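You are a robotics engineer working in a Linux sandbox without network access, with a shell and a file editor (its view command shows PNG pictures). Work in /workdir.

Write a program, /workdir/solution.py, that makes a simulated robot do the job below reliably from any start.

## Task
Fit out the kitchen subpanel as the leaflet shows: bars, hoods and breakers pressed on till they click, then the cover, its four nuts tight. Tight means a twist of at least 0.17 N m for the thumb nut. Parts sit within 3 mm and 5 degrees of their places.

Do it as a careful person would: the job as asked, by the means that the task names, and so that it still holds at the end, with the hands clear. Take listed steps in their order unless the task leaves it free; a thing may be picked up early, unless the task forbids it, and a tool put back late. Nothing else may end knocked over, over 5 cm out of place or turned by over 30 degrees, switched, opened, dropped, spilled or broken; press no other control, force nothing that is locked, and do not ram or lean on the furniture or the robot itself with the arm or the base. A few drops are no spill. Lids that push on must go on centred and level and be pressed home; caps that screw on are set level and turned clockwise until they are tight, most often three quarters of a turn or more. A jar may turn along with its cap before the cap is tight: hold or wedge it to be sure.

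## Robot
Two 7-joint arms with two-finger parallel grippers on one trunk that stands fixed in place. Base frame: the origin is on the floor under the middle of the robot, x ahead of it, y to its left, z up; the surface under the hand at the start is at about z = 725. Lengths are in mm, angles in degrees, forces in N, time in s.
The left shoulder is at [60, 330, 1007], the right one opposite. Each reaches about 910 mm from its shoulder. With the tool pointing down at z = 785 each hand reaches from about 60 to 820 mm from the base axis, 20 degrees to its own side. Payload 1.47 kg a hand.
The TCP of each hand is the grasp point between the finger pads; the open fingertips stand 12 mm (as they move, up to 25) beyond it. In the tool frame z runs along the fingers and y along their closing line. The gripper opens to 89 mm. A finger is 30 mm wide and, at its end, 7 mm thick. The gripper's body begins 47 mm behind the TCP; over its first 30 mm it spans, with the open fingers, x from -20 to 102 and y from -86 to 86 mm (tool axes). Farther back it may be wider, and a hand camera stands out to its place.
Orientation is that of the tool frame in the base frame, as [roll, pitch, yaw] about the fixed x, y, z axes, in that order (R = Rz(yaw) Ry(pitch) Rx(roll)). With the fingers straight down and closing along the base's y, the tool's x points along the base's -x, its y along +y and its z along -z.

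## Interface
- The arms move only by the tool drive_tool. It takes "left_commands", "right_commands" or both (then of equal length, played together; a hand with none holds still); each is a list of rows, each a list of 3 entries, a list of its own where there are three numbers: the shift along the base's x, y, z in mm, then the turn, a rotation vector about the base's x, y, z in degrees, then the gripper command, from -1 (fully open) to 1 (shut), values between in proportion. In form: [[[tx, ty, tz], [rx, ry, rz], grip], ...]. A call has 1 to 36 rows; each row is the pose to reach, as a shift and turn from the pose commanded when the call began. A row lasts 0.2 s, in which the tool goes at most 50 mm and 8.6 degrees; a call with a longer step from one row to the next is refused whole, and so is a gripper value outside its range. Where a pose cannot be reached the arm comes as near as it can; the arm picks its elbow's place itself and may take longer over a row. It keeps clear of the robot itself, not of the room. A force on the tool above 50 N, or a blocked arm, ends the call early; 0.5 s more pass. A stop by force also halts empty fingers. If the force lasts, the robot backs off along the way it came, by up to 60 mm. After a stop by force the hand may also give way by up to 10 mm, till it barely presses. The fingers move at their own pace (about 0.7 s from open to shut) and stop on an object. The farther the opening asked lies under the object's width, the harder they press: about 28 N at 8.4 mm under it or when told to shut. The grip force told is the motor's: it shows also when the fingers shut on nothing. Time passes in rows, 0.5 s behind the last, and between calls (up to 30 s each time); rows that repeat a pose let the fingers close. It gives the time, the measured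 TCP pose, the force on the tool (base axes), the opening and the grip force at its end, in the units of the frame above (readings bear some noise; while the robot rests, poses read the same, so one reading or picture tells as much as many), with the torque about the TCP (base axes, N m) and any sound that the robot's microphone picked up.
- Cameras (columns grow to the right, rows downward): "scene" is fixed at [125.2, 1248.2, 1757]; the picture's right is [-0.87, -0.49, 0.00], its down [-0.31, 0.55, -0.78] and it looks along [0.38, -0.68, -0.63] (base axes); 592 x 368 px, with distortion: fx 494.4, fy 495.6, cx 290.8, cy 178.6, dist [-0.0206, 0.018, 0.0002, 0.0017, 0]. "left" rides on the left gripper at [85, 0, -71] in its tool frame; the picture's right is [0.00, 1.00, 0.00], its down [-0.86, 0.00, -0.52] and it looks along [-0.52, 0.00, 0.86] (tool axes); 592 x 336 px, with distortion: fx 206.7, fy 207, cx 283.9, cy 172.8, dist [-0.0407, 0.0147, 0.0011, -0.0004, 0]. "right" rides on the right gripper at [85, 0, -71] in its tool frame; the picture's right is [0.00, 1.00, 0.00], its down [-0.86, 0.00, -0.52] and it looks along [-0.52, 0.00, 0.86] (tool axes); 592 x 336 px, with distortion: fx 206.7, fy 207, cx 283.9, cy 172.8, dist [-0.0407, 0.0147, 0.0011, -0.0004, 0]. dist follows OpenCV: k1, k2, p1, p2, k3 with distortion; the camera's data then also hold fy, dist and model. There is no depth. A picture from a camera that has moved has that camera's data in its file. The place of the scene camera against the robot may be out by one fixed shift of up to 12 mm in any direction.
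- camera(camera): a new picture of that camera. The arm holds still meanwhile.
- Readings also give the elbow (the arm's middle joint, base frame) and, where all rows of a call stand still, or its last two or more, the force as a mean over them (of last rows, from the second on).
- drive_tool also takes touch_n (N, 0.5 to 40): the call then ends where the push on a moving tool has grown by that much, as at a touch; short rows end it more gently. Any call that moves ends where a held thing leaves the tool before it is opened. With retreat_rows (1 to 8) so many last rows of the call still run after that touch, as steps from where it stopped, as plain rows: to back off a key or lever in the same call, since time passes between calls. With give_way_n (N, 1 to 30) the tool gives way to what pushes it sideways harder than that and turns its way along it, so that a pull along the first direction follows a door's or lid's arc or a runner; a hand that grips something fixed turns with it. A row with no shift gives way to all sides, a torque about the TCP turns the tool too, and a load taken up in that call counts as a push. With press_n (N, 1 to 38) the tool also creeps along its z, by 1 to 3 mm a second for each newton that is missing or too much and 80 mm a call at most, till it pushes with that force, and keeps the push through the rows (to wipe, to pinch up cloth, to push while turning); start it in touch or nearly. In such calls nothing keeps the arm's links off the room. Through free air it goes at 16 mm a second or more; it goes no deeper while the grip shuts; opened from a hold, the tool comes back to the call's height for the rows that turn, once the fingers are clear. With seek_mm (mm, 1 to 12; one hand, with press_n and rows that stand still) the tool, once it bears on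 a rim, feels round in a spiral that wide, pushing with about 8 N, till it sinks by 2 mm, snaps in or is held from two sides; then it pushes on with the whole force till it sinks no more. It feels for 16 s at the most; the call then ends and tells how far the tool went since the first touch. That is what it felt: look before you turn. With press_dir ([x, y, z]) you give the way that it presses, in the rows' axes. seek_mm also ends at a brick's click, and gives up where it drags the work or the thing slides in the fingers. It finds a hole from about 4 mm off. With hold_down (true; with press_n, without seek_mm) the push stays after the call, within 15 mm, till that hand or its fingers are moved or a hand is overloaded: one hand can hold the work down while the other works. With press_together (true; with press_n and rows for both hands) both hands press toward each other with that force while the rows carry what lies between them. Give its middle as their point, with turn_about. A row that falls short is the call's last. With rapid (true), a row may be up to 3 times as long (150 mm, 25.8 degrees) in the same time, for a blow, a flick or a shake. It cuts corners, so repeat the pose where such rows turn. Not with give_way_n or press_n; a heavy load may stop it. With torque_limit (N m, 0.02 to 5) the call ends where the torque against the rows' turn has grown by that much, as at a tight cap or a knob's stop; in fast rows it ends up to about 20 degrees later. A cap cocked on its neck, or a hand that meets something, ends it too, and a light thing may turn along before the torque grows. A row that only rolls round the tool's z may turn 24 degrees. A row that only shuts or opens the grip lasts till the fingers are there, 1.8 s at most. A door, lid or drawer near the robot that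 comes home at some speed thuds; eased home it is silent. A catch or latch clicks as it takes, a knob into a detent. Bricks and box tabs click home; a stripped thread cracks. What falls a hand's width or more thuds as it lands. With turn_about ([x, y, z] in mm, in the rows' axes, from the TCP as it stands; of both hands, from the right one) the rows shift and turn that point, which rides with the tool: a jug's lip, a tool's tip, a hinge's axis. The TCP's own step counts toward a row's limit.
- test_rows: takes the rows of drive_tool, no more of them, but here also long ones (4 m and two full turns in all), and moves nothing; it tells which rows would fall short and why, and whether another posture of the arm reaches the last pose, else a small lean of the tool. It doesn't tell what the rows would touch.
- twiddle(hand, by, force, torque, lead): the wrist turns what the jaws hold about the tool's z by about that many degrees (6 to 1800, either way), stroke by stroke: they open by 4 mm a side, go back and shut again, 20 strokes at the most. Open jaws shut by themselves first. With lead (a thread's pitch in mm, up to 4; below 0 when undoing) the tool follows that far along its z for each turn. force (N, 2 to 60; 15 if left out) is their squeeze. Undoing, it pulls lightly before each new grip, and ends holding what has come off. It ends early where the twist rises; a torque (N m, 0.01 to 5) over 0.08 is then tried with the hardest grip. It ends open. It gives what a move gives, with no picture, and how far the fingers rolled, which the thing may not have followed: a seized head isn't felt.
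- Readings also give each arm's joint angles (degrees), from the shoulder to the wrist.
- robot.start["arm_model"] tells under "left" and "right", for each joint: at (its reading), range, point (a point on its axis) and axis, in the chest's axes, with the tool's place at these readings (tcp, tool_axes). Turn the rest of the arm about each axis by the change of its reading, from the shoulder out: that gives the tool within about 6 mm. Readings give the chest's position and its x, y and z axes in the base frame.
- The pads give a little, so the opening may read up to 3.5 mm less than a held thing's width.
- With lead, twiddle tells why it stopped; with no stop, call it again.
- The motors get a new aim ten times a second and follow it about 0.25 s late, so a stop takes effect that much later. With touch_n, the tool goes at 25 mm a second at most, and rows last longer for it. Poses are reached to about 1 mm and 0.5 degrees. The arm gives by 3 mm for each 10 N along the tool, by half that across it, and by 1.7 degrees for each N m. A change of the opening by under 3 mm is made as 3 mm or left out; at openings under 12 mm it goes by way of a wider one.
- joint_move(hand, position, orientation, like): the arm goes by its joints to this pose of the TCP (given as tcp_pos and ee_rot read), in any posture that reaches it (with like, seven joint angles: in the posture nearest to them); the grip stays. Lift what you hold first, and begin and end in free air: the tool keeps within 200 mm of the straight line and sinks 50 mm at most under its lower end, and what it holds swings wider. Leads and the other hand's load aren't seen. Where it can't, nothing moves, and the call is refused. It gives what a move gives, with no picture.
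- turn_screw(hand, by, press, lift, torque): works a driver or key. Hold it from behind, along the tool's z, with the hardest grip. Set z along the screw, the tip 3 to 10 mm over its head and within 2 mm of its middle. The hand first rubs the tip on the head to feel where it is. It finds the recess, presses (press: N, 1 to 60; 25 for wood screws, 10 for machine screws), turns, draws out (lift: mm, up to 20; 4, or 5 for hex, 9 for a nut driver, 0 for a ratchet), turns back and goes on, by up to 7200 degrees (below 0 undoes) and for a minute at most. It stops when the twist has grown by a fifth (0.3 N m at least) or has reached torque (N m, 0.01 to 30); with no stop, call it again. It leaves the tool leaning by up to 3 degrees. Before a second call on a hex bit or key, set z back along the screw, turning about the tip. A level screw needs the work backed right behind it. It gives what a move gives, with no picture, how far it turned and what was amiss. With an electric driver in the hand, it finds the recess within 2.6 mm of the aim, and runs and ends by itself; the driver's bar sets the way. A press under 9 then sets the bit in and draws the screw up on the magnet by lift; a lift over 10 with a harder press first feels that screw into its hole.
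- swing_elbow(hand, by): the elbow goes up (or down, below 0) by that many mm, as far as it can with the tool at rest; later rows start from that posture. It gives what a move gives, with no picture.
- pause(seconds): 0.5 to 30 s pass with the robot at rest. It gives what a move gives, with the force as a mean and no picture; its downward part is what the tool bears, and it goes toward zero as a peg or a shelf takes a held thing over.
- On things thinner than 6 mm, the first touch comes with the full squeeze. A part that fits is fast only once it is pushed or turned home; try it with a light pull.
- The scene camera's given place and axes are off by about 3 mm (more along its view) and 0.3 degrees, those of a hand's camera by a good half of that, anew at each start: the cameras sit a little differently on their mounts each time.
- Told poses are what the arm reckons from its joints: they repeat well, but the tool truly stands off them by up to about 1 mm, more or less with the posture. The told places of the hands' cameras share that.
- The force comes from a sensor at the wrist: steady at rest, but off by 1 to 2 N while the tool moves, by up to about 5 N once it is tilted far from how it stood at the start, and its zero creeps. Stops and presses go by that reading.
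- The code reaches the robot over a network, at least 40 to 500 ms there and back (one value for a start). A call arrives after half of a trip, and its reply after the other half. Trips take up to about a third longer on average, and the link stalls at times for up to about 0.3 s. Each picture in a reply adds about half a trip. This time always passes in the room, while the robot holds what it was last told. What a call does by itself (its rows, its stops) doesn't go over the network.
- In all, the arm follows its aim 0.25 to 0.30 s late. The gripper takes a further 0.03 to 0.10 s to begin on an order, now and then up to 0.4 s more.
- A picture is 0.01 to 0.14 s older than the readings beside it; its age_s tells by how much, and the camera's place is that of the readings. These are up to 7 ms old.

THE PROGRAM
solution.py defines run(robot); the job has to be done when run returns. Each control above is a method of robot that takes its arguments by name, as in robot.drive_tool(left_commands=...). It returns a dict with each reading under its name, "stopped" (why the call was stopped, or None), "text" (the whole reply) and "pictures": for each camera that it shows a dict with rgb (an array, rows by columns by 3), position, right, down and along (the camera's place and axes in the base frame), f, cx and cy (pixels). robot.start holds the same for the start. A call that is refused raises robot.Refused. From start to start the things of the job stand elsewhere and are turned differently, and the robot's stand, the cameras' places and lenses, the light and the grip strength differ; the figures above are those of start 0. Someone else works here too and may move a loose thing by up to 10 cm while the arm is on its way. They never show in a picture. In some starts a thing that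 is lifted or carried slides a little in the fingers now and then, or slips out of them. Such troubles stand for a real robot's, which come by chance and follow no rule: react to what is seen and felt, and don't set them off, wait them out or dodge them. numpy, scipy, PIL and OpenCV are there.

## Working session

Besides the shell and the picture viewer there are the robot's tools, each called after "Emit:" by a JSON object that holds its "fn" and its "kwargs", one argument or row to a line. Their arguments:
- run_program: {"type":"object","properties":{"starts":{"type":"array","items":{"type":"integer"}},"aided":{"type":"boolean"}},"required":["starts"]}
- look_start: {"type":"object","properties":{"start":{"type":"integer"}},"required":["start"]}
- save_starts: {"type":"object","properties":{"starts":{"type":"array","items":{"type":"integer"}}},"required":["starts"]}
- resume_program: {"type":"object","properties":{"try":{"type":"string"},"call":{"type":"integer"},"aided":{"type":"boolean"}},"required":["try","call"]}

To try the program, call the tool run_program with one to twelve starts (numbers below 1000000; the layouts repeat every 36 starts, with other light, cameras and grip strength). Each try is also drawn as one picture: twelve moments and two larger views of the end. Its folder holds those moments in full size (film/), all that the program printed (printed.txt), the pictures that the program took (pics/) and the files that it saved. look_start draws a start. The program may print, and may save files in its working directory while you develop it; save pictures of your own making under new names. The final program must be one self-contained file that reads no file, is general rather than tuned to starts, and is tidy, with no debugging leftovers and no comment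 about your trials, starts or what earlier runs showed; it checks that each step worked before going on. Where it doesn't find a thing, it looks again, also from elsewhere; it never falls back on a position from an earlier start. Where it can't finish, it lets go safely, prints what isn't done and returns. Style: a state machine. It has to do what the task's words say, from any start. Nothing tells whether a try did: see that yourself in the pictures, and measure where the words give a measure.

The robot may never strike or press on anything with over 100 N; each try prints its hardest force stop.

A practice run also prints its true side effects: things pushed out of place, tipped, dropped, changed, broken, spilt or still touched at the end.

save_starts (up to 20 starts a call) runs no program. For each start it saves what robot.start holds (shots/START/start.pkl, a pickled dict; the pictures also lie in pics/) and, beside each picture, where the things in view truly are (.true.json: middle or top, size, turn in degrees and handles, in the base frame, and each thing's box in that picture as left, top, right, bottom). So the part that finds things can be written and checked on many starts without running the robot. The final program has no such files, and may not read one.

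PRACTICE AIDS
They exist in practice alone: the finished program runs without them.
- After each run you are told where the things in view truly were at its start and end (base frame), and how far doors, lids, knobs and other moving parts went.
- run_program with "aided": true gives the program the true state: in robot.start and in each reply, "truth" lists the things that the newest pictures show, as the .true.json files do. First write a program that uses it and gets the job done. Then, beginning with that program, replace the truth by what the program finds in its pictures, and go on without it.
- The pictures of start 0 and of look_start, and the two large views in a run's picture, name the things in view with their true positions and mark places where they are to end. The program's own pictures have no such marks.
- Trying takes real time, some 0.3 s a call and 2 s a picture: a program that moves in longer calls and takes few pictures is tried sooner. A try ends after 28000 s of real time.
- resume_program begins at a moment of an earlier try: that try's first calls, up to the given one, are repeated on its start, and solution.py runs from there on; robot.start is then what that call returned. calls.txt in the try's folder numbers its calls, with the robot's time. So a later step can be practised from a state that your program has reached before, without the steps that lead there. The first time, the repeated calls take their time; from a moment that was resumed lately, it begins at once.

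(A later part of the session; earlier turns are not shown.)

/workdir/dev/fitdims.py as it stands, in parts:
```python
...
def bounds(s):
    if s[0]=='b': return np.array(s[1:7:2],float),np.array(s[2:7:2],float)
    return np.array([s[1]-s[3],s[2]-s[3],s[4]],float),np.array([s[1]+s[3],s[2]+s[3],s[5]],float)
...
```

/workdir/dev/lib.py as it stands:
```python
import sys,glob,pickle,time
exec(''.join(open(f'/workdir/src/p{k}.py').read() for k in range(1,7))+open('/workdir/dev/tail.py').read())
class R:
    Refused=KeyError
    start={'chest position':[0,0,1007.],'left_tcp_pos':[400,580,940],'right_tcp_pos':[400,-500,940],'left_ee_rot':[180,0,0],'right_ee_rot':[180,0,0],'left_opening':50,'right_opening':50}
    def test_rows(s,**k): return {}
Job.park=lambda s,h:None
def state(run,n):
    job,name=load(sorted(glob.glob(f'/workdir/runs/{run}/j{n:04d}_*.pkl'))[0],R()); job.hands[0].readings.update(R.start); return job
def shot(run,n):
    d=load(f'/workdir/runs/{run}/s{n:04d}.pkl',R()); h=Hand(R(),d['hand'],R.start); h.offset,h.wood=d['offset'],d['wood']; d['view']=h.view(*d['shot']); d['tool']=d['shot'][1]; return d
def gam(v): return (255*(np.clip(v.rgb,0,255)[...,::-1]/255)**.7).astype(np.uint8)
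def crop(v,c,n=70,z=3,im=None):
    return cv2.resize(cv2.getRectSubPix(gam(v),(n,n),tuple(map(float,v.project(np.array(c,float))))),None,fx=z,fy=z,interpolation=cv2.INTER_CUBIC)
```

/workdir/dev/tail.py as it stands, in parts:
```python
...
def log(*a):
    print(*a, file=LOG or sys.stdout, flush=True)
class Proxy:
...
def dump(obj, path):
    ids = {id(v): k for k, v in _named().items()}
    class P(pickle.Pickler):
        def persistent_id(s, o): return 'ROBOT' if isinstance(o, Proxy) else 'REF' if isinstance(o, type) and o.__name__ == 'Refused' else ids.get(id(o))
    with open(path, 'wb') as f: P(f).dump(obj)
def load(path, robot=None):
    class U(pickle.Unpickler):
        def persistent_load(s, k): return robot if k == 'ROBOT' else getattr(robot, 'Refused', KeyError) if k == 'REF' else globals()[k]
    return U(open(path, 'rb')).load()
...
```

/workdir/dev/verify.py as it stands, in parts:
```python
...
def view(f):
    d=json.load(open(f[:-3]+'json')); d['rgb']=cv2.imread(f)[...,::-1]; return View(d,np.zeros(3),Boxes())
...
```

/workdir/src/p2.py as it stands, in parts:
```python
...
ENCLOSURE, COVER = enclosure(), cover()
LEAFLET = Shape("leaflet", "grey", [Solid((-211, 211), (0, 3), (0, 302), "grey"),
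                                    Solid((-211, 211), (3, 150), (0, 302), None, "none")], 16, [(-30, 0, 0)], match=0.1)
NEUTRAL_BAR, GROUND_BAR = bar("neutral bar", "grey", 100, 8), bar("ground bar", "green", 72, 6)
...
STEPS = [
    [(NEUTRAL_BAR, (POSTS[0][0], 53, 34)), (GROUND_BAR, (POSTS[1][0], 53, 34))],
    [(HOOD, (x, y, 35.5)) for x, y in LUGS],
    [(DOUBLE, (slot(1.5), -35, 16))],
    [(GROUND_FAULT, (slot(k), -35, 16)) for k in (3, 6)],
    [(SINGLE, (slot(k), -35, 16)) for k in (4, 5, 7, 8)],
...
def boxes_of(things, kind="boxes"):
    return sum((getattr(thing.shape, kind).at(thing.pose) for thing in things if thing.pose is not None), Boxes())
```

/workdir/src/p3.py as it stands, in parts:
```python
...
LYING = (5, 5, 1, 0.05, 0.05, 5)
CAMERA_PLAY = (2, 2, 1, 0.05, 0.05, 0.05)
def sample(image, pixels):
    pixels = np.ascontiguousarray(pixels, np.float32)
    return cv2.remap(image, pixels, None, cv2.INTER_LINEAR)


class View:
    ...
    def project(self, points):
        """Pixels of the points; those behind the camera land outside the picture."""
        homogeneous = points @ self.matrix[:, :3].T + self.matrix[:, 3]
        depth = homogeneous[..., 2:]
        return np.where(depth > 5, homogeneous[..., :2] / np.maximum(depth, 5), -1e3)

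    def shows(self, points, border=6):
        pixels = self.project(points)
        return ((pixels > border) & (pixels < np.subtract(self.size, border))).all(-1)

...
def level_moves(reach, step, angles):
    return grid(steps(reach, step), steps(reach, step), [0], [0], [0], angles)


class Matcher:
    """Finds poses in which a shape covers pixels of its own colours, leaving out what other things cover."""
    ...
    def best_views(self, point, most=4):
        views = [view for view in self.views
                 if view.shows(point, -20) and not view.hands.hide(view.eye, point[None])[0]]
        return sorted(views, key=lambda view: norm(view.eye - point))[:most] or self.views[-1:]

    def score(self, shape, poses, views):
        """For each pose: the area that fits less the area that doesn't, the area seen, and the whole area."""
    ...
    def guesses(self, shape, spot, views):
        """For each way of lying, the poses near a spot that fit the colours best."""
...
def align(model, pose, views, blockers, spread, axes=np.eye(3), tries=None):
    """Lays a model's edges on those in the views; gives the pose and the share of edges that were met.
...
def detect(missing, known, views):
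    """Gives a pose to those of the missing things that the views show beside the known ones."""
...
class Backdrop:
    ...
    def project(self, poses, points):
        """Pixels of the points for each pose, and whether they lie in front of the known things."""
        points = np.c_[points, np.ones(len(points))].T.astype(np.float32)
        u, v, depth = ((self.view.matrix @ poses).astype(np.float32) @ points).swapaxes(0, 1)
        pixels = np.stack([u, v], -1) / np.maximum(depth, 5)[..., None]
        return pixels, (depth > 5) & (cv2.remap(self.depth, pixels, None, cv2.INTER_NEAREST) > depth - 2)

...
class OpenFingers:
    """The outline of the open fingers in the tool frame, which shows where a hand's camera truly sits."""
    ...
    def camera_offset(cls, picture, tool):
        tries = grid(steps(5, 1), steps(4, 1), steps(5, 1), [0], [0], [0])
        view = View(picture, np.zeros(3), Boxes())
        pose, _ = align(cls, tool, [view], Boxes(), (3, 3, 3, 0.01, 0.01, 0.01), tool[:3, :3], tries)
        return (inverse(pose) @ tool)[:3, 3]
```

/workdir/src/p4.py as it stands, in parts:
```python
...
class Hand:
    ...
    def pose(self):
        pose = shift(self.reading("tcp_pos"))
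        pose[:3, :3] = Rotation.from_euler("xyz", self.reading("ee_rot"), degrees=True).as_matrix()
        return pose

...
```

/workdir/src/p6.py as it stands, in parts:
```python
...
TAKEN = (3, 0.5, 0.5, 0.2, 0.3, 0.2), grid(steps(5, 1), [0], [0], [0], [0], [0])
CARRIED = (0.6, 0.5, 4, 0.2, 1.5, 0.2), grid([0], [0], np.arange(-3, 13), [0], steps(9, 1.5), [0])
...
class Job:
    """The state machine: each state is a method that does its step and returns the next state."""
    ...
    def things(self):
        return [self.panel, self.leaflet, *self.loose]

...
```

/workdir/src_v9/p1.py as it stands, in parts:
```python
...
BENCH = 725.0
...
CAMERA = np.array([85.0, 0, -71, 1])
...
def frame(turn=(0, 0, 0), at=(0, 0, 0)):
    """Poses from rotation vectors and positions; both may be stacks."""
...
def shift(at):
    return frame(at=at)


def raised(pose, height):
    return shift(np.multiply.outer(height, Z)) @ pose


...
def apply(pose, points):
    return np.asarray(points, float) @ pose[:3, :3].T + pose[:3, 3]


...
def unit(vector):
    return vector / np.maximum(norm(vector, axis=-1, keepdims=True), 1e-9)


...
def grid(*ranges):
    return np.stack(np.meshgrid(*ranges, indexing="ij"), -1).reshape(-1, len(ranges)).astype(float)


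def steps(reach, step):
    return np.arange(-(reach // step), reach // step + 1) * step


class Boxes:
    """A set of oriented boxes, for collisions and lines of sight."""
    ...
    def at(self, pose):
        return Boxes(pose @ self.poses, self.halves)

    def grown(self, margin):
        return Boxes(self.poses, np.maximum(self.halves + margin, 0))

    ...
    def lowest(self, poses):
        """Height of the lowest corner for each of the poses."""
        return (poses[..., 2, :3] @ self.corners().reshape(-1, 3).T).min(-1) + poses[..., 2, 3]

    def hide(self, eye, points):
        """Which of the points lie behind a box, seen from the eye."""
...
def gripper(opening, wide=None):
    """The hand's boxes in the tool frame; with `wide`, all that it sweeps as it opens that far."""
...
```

View /workdir/v/a.jpg

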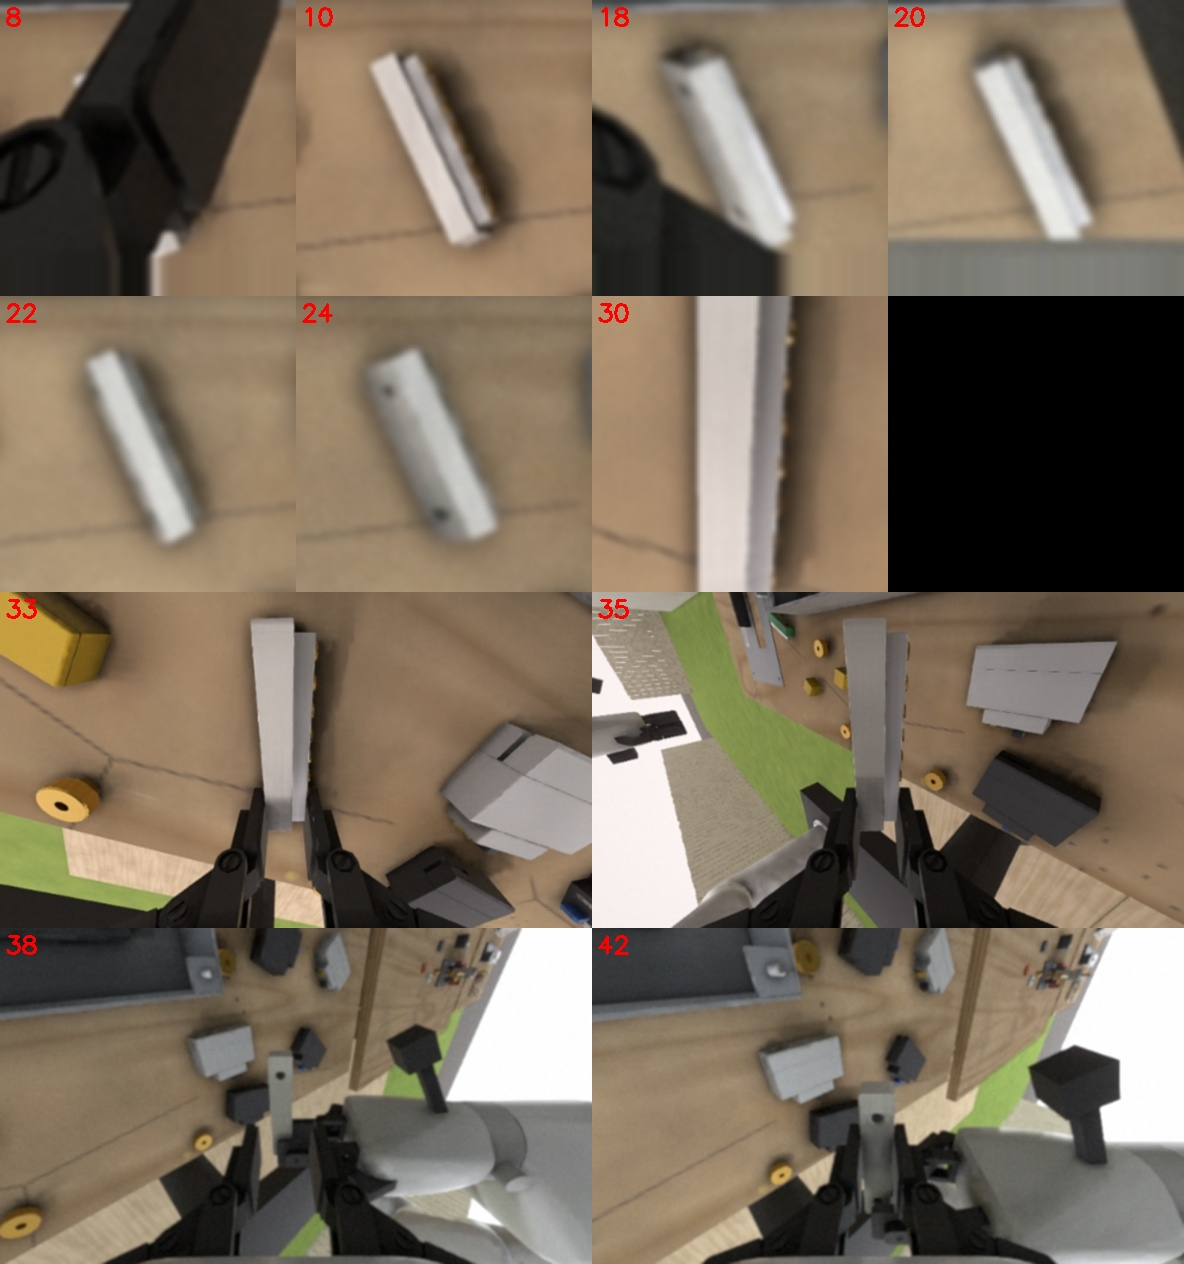

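```bash
cd /workdir; python3 - <<'E'
import glob,re,collections
C=collections.Counter()
for f in sorted(glob.glob('runs/0[2-4]*/log.txt')):
    st=None; seq=[]; snaps=0; part=None
    for l in open(f):
        if l.startswith('PLAN'): part=l.split()[1]
        m=re.match(r'== (\d+) (\w+)',l)
        if m:
            st=m.group(2)
            if st=='insert': seq=[]; snaps=0
            seq.append(st)
            if st=='leave' and part not in('nut','cover'):
                C[(tuple(seq[1:-1]),snaps)]+=1
                if snaps!=1: print(f,m.group(1),part,seq,snaps)
            if st=='press_again': print('  again',f,m.group(1))
        elif 'heard' in l: snaps+=l.count('snap')+l.count('click')-l.count('pop')
print(C)
E
grep -h -A14 "^== .* push" runs/02[2-4]*/log.txt | cut -c1-150 | head -32; cat dev/flip.py | head -30
```

```text
  again runs/029_start50/log.txt 331
  again runs/029_start52/log.txt 348
  again runs/029_start52/log.txt 749
  again runs/029_start53/log.txt 292
  again runs/029_start54/log.txt 591
  again runs/029_start56/log.txt 614
  again runs/029_start56/log.txt 701
  again runs/029_start56/log.txt 802
  again runs/029_start56/log.txt 916
  again runs/029_start56/log.txt 978
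  again runs/029_start56/log.txt 1037
  again runs/029_start56/log.txt 1122
  again runs/029_start57/log.txt 512
  again runs/030_start48/log.txt 472
  again runs/030_start52/log.txt 360
  again runs/030_start53/log.txt 346
  again runs/030_start53/log.txt 468
  again runs/030_start53/log.txt 527
  again runs/030_start57/log.txt 472
  again runs/032_start48/log.txt 472
Counter({(('press',), 1): 485, (('push',), 1): 44})
exec(open('/workdir/dev/lib.py').read())
def first_views(run):
    ns=[int(p[-8:-4]) for p in sorted(glob.glob(f'/workdir/runs/{run}/s0*.pkl'))][:10]
    ds=[load(f'/workdir/runs/{run}/s{n:04d}.pkl',R()) for n in ns]
    job=Job(R()); views=[]
    for hand in job.hands[::-1]:
        shots=[d['shot'] for d in ds if d['hand']==hand.name]
        hand.offset = np.median([OpenFingers.camera_offset(picture, tool) for picture, tool, _ in shots], 0)
        hand.wood = np.median([np.log(rgb[0] / rgb[2]) for rgb in (hand.view(*shot).bench + 5 for shot in shots)])
        views += [hand.view(*shot) for shot in shots]
    return job,views,ds
if __name__=='__main__':
  for run in sys.argv[1:]:
    job,views,ds=first_views(run)
    detect([job.panel], [], views); detect(job.things[1:], [job.panel], views)
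    out=[]
    for t in job.things:
        if t.pose is None: out.append('MISSING '+t.shape.name); continue
        if 'breaker' in t.shape.name:
            m=Matcher(views,boxes_of(o for o in job.things if o is not t)); vs=m.best_views(t.middle)
            poses=t.pose@spin([0,180]); 
            g=m.score(t.shape,poses,vs)[0]
            per=[np.subtract(*m.score(t.shape,poses,[v])[0]).round() for v in vs]
            out.append(f"{t.shape.name[0]}{t.pose[2,:3].round().astype(int).tolist()}{g[0]-g[1]:.0f}".replace(' ','').replace('[1,0,0]',' ')+ (str(per) if g[0]-g[1]<60 else ''))
    print(run,' | '.join(out),flush=True)
```

```bash
cd /workdir; export OMP_NUM_THREADS=1 OPENBLAS_NUM_THREADS=1; cat > dev/w2.py <<'E'
"""Collects the close-ups of bars from logged runs: (kind, shape name, pose, view data)."""
exec(open('/workdir/dev/lib.py').read())
import re
out=[]
for f in sorted(glob.glob('/workdir/runs/0[2-4]*/log.txt')):
    run=f.split('/')[-2]; st=None; k=0; cur=[]; name=None
    for l in open(f):
        m=re.match(r'== (\d+) (\w+)',l)
        if m: st=m.group(2); k=0
        if l.startswith('PLAN'): name=' '.join(l.split()[1:3]); cur=[]
        m=re.match(r'   align a(\d+)_(neutral|ground) met (\S+)',l)
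        if m and name in('neutral bar','ground bar') and st in('pick','hand_over','insert','put_down'):
            cur.append((run,int(m.group(1)),f'{st}{k}',name,float(m.group(3)))); k+=1
        if l.startswith('==') and st=='leave': out+=cur; cur=[]
pickle.dump(out,open('/tmp/barcases.pkl','wb'))
import collections; print(collections.Counter((c[2],c[3]) for c in out))
d=shot(*out[0][:2]); print(d.keys(), out[0])
E
python3 dev/w2.py
```

```text
Counter({('pick0', 'ground bar'): 54, ('pick1', 'ground bar'): 54, ('insert0', 'ground bar'): 54, ('insert1', 'ground bar'): 54, ('pick0', 'neutral bar'): 51, ('pick1', 'neutral bar'): 51, ('insert0', 'neutral bar'): 51, ('insert1', 'neutral bar'): 51, ('hand_over0', 'neutral bar'): 43, ('hand_over1', 'neutral bar'): 43, ('hand_over2', 'neutral bar'): 43, ('hand_over0', 'ground bar'): 36, ('hand_over1', 'ground bar'): 36, ('hand_over2', 'ground bar'): 36})
dict_keys(['shot', 'hand', 'offset', 'wood', 'truth', 'things', 'steps', 'view', 'tool']) ('021_start100', 117, 'pick0', 'neutral bar', 0.76)
```

```bash
cd /workdir; export OMP_NUM_THREADS=1 OPENBLAS_NUM_THREADS=1; cat > dev/w3.py <<'E'
"""Edge fit of a bar's pose against the same rolled about its length, in close-ups."""
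exec(open('/workdir/dev/lib.py').read())
cases=pickle.load(open('/tmp/barcases.pkl','rb')); import collections
S={'neutral bar':NEUTRAL_BAR,'ground bar':GROUND_BAR}; res=collections.defaultdict(list); keep=[]
for run,n,kind,name,met in cases:
    if kind not in('pick0','pick1','hand_over2','insert0'): continue
    d=shot(run,n); v=d['view']; s=S[name]; P=[p for m,p in d['things'] if m==name][0]
    others=sum((sh.cores.at(p) for m,p in d['things'] if p is not None and m!=name for sh in [ {**{x.name:x for st in STEPS for x,_ in st},'enclosure':ENCLOSURE,'leaflet':LEAFLET}[m] ]),Boxes())
    ms=[]
    for roll in (0,180,90,270):
        Q=P@frame(roll*X,s.middle)@shift(-s.middle)
        if kind=='pick0':
            Q=raised(Q,BENCH-s.bounds.lowest(Q)); N,m=align(s,Q,[v],others,LYING,tries=level_moves(5,1,steps(2,1)*np.degrees(1.5/s.radius)))
        elif kind=='insert0': N,m=align(s,Q,[v],Boxes(),CARRIED[0],d['tool'][:3,:3],CARRIED[1])
        else: N,m=align(s,Q,[v],Boxes(),TAKEN[0],d['tool'][:3,:3],TAKEN[1])
        ms.append(m)
    res[kind,name,'up' if P[2,2]>.9 and kind[0]=='p' else ''].append((ms,run,n))
for k,r in sorted(res.items()):
    M=np.array([x[0] for x in r]); print(k,len(r),'true min/med %.2f %.2f'%(M[:,0].min(),np.median(M[:,0])),'margin flip',np.sort(M[:,0]-M[:,1])[:4].round(2).tolist(),'med %.2f'%np.median(M[:,0]-M[:,1]),'quarter',np.sort(M[:,0]-M[:,2:].max(1))[:4].round(2).tolist(),'med %.2f'%np.median(M[:,0]-M[:,2:].max(1)), r[(M[:,0]-M[:,1:].max(1)).argmin()][1:])
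E
python3 dev/w3.py
```

```text
('hand_over2', 'ground bar', '') 36 true min/med 0.65 0.76 margin flip [-0.01, 0.05, 0.08, 0.09] med 0.24 quarter [0.1, 0.13, 0.26, 0.27] med 0.35 ('030_start60', 95)
('hand_over2', 'neutral bar', '') 43 true min/med 0.64 0.77 margin flip [0.05, 0.07, 0.13, 0.14] med 0.29 quarter [0.09, 0.22, 0.23, 0.25] med 0.38 ('025_start113', 42)
('insert0', 'ground bar', '') 54 true min/med 0.31 0.76 margin flip [-0.24, -0.18, -0.16, -0.05] med 0.07 quarter [-0.27, -0.26, -0.2, -0.14] med 0.34 ('029_start55', 201)
('insert0', 'neutral bar', '') 51 true min/med 0.29 0.78 margin flip [-0.16, -0.14, -0.1, -0.1] med 0.10 quarter [-0.22, -0.19, -0.19, -0.19] med 0.32 ('028_start0', 225)
('pick0', 'ground bar', '') 36 true min/med 0.50 0.62 margin flip [-0.13, 0.02, 0.02, 0.04] med 0.14 quarter [-0.14, -0.14, -0.1, -0.1] med 0.05 ('021_start100', 150)
('pick0', 'ground bar', 'up') 18 true min/med 0.54 0.86 margin flip [-0.06, 0.05, 0.07, 0.09] med 0.17 quarter [-0.08, 0.06, 0.1, 0.1] med 0.14 ('029_start53', 61)
('pick0', 'neutral bar', '') 43 true min/med 0.52 0.76 margin flip [0.0, 0.1, 0.14, 0.14] med 0.24 quarter [-0.08, -0.08, -0.05, -0.04] med 0.05 ('021_start100', 117)
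('pick0', 'neutral bar', 'up') 8 true min/med 0.79 0.88 margin flip [0.03, 0.06, 0.07, 0.11] med 0.13 quarter [0.07, 0.1, 0.1, 0.1] med 0.12 ('030_start60', 52)
('pick1', 'ground bar', '') 36 true min/med 0.36 0.64 margin flip [0.05, 0.06, 0.06, 0.1] med 0.27 quarter [-0.17, -0.16, -0.11, -0.08] med 0.10 ('029_start56', 75)
('pick1', 'ground bar', 'up') 18 true min/med 0.36 0.74 margin flip [-0.09, -0.07, 0.06, 0.1] med 0.19 quarter [-0.08, -0.08, 0.11, 0.16] med 0.31 ('029_start49', 97)
('pick1', 'neutral bar', '') 43 true min/med 0.11 0.54 margin flip [-0.07, 0.02, 0.04, 0.06] med 0.23 quarter [-0.32, -0.29, -0.06, 0.02] med 0.17 ('029_start50', 33)
('pick1', 'neutral bar', 'up') 8 true min/med 0.31 0.77 margin flip [-0.16, 0.24, 0.24, 0.28] med 0.29 quarter [-0.22, 0.12, 0.22, 0.26] med 0.30 ('030_start60', 55)
```

```bash
cd /workdir; export OMP_NUM_THREADS=1 OPENBLAS_NUM_THREADS=1; cat > dev/fin.py <<'E'
"""Views of a final-file try, rebuilt from its pictures."""
exec(open('/workdir/dev/lib.py').read())
import json
def final_shots(run):
    fs=sorted(glob.glob(f'/workdir/runs/{run}/pics/*.png'),key=lambda f:int(f.split('/')[-1].split('_')[0]))
    fs=[f for f in fs if not f.split('/')[-1].startswith('000')]
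    cams=[int(l.split()[0]) for l in open(f'/workdir/runs/{run}/calls.txt') if l.strip().endswith('camera')]
    return dict(zip(cams,fs))
def load_shot(f,opening=88.8):
    d=json.load(open(f[:-3]+'json')); d['rgb']=cv2.imread(f)[...,::-1]
    A=np.array([d['right'],d['down'],d['along']]).T; B=np.array([[0,1,0],[-.8556,0,-.5176],[-.5176,0,.8556]]).T
    Rm=Rotation.from_matrix(A@B.T).as_matrix(); T=np.eye(4); T[:3,:3]=Rm; T[:3,3]=d['position']-Rm@CAMERA[:3]
    return d,T,gripper(opening).at(T)
def final_survey(run):
    F=final_shots(run); job=Job(R()); views=[]; fs=list(F.values())[:10]
    for hand in job.hands[::-1]:
        shots=[load_shot(f) for f in fs if hand.name in f]
        hand.offset = np.median([OpenFingers.camera_offset(picture, tool) for picture, tool, _ in shots], 0)
        hand.wood = np.median([np.log(rgb[0] / rgb[2]) for rgb in (hand.view(*shot).bench + 5 for shot in shots)])
        views += [hand.view(*shot) for shot in shots]
    return job,views,F
def final_view(job,f,opening): return job.hands['right' in f].view(*load_shot(f,opening))
E
cat > dev/w4.py <<'E'
exec(open('/workdir/dev/fin.py').read())
job,views,F=final_survey('040_start146')
detect([job.panel], [], views); detect(job.things[1:], [job.panel], views)
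t=job.loose[0]; s=t.shape; print(t.middle,t.pose[:3,2],t.pose[2,:3])
m=Matcher(views,boxes_of(o for o in job.things if o is not t)); vs=m.best_views(t.middle); bl=m.others.grown(-.5)
for g in m.guesses(s,t.middle,vs):
    gain,seen,whole=m.score(s,g[None],vs)[:,0]; p,met=align(s,g,vs,bl,LYING)
    print(g[:3,2].round(1),f'share {(gain+seen)/2/max(seen,.4*whole):.2f} whole {whole:.0f} met {met:.2f}',[round(align(s,p,[v],bl,CAMERA_PLAY)[1],2) for v in vs],apply(p,s.middle))
v=final_view(job,F[30],34)
for roll in (0,180,90,270):
    Q=t.pose@frame(roll*X,s.middle)@shift(-s.middle); Q=raised(Q,BENCH-s.bounds.lowest(Q)); N,mm=align(s,Q,[v],bl,LYING,tries=level_moves(5,1,steps(2,1)*np.degrees(1.5/s.radius))); print(roll,Q[:3,2],round(mm,2),[round(align(s,N,[w],bl,CAMERA_PLAY)[1],2) for w in vs])
# brass at the screws
cases=pickle.load(open('/tmp/barcases.pkl','rb')); import collections
S={'neutral bar':NEUTRAL_BAR,'ground bar':GROUND_BAR}; res=collections.defaultdict(list)
def screws(s): return np.array([(np.mean(x.x),0,22) for x in s.solids if x.round])
def brass(s,P,v):
    pts=apply(P,screws(s)); ok=v.shows(pts)&~v.hands.hide(v.eye,pts)
    if not ok.any(): return np.nan,0,0
    red,light,blue=np.log(v.rgb/v.bench+.04).transpose(2,0,1)
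    g=sample(cv2.erode((blue-red).astype(np.float32),np.ones((5,5))),v.project(pts[ok])[None])[0]
    return np.median(g),ok.sum(),unit(v.eye-pts[ok].mean(0))@P[:3,2]
for run,n,kind,name,met in cases:
    if kind not in('pick0','pick1','hand_over1','hand_over2','insert0'): continue
    d=shot(run,n); v=d['view']; s=S[name]; P=[p for m,p in d['things'] if m==name][0]
    P=align(s,P,[v],Boxes(),(2,2,2,.5,.5,.5),tries=grid(steps(3,1),steps(3,1),steps(2,1),[0],[0],[0]))[0]
    res[kind,name,'up' if P[2,2]>.9 and kind[0]=='p' else ''].append((*brass(s,P,v),brass(s,P@frame(180*X,s.middle)@shift(-s.middle),v)[0]))
for k,r in sorted(res.items()):
    r=np.array(r); print(k,len(r),'cool at screws',np.nanpercentile(r[:,0],[0,50,90,100]).round(2).tolist(),'n',r[:,1].min(),'facing %.2f'%r[:,2].mean(),'flipped',np.nanpercentile(r[:,3],[0,10,50,100]).round(2).tolist())
E
python3 dev/w4.py
```

```text
[510.8 110.9 734. ] [-0.4  0.9  0. ] [0. 1. 0.]
[0. 0. 1.] share 0.91 whole 1327 met 0.30 [np.float64(0.26), np.float64(0.51), np.float64(0.38), np.float64(0.29)] [513.  106.2 734.8]
[0. 0. 1.] share 0.91 whole 1345 met 0.30 [np.float64(0.25), np.float64(0.56), np.float64(0.38), np.float64(0.29)] [513.  106.2 734.8]
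[ 0.4 -0.9  0. ] share 0.96 whole 2174 met 0.55 [np.float64(0.59), np.float64(0.45), np.float64(0.62), np.float64(0.59)] [513.8 104.4 734. ]
[-0.4  0.9  0. ] share 0.93 whole 2083 met 0.62 [np.float64(0.72), np.float64(0.68), np.float64(0.92), np.float64(0.41)] [510.8 111.3 734.2]
0 [-0.4  0.9  0. ] 0.68 [np.float64(0.74), np.float64(0.7), np.float64(0.88), np.float64(0.39)]
180 [ 0.4 -0.9 -0. ] 0.68 [np.float64(0.61), np.float64(0.46), np.float64(0.64), np.float64(0.57)]
90 [-0.  0. -1.] 0.71 [np.float64(0.4), np.float64(0.6), np.float64(0.67), np.float64(0.46)]
270 [ 0. -0.  1.] 0.5 [np.float64(0.22), np.float64(0.6), np.float64(0.39), np.float64(0.24)]
('hand_over1', 'ground bar', '') 36 cool at screws [-0.79, -0.56, -0.45, -0.37] n 6.0 facing 0.88 flipped [-0.64, -0.45, -0.33, -0.18]
('hand_over1', 'neutral bar', '') 43 cool at screws [-0.85, -0.56, -0.41, -0.35] n 6.0 facing 0.86 flipped [-0.76, -0.65, -0.45, -0.19]
('hand_over2', 'ground bar', '') 36 cool at screws [-1.02, -0.75, -0.64, -0.58] n 5.0 facing 0.72 flipped [-0.79, -0.64, -0.34, -0.14]
('hand_over2', 'neutral bar', '') 43 cool at screws [-1.1, -0.74, -0.59, -0.53] n 5.0 facing 0.68 flipped [-0.84, -0.77, -0.48, -0.13]
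('insert0', 'ground bar', '') 54 cool at screws [-0.95, -0.67, -0.55, -0.44] n 6.0 facing 0.72 flipped [-0.51, -0.45, -0.28, -0.11]
('insert0', 'neutral bar', '') 51 cool at screws [-0.87, -0.56, -0.47, -0.44] n 8.0 facing 0.70 flipped [-0.58, -0.52, -0.39, -0.06]
('pick0', 'ground bar', '') 36 cool at screws [-0.74, -0.35, 0.35, 0.4] n 6.0 facing 0.03 flipped [-0.08, 0.03, 0.37, 0.6]
('pick0', 'ground bar', 'up') 18 cool at screws [-0.63, -0.44, -0.25, -0.18] n 6.0 facing 0.89 flipped [-0.59, -0.49, -0.41, -0.18]
('pick0', 'neutral bar', '') 43 cool at screws [-0.17, -0.04, 0.04, 0.08] n 8.0 facing -0.05 flipped [-0.15, -0.01, 0.02, 0.11]
('pick0', 'neutral bar', 'up') 8 cool at screws [-0.52, -0.45, -0.38, -0.35] n 8.0 facing 0.89 flipped [-0.42, -0.39, -0.33, -0.26]
('pick1', 'ground bar', '') 36 cool at screws [-1.59, -0.73, 0.52, 0.56] n 4.0 facing 0.09 flipped [-0.05, 0.17, 0.53, 0.68]
('pick1', 'ground bar', 'up') 18 cool at screws [-0.96, -0.68, -0.52, -0.5] n 6.0 facing 0.70 flipped [-0.56, -0.45, -0.25, -0.14]
('pick1', 'neutral bar', '') 43 cool at screws [-0.25, -0.01, 0.17, 0.26] n 3.0 facing -0.08 flipped [-0.05, 0.03, 0.12, 0.38]
('pick1', 'neutral bar', 'up') 8 cool at screws [-0.69, -0.58, -0.48, -0.48] n 8.0 facing 0.70 flipped [-0.55, -0.46, -0.38, -0.29]
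```

```bash
cd /workdir && wc -l src/*.py && md5sum solution.py final_v1.py && ls
```

```text
   183 src/p1.py
   322 src/p2.py
   486 src/p3.py
   237 src/p4.py
   353 src/p5.py
   542 src/p6.py
  2123 total
ce0142f7c2a2bc05eaf3ee7724990c54  solution.py
ce0142f7c2a2bc05eaf3ee7724990c54  final_v1.py
dev
final_v1.py
lay
lay_bak
pics
runs
shots
solution.py
src
src_v1
src_v2
src_v3
src_v4
src_v5
src_v6
src_v7
src_v8
src_v9
start0
v
```

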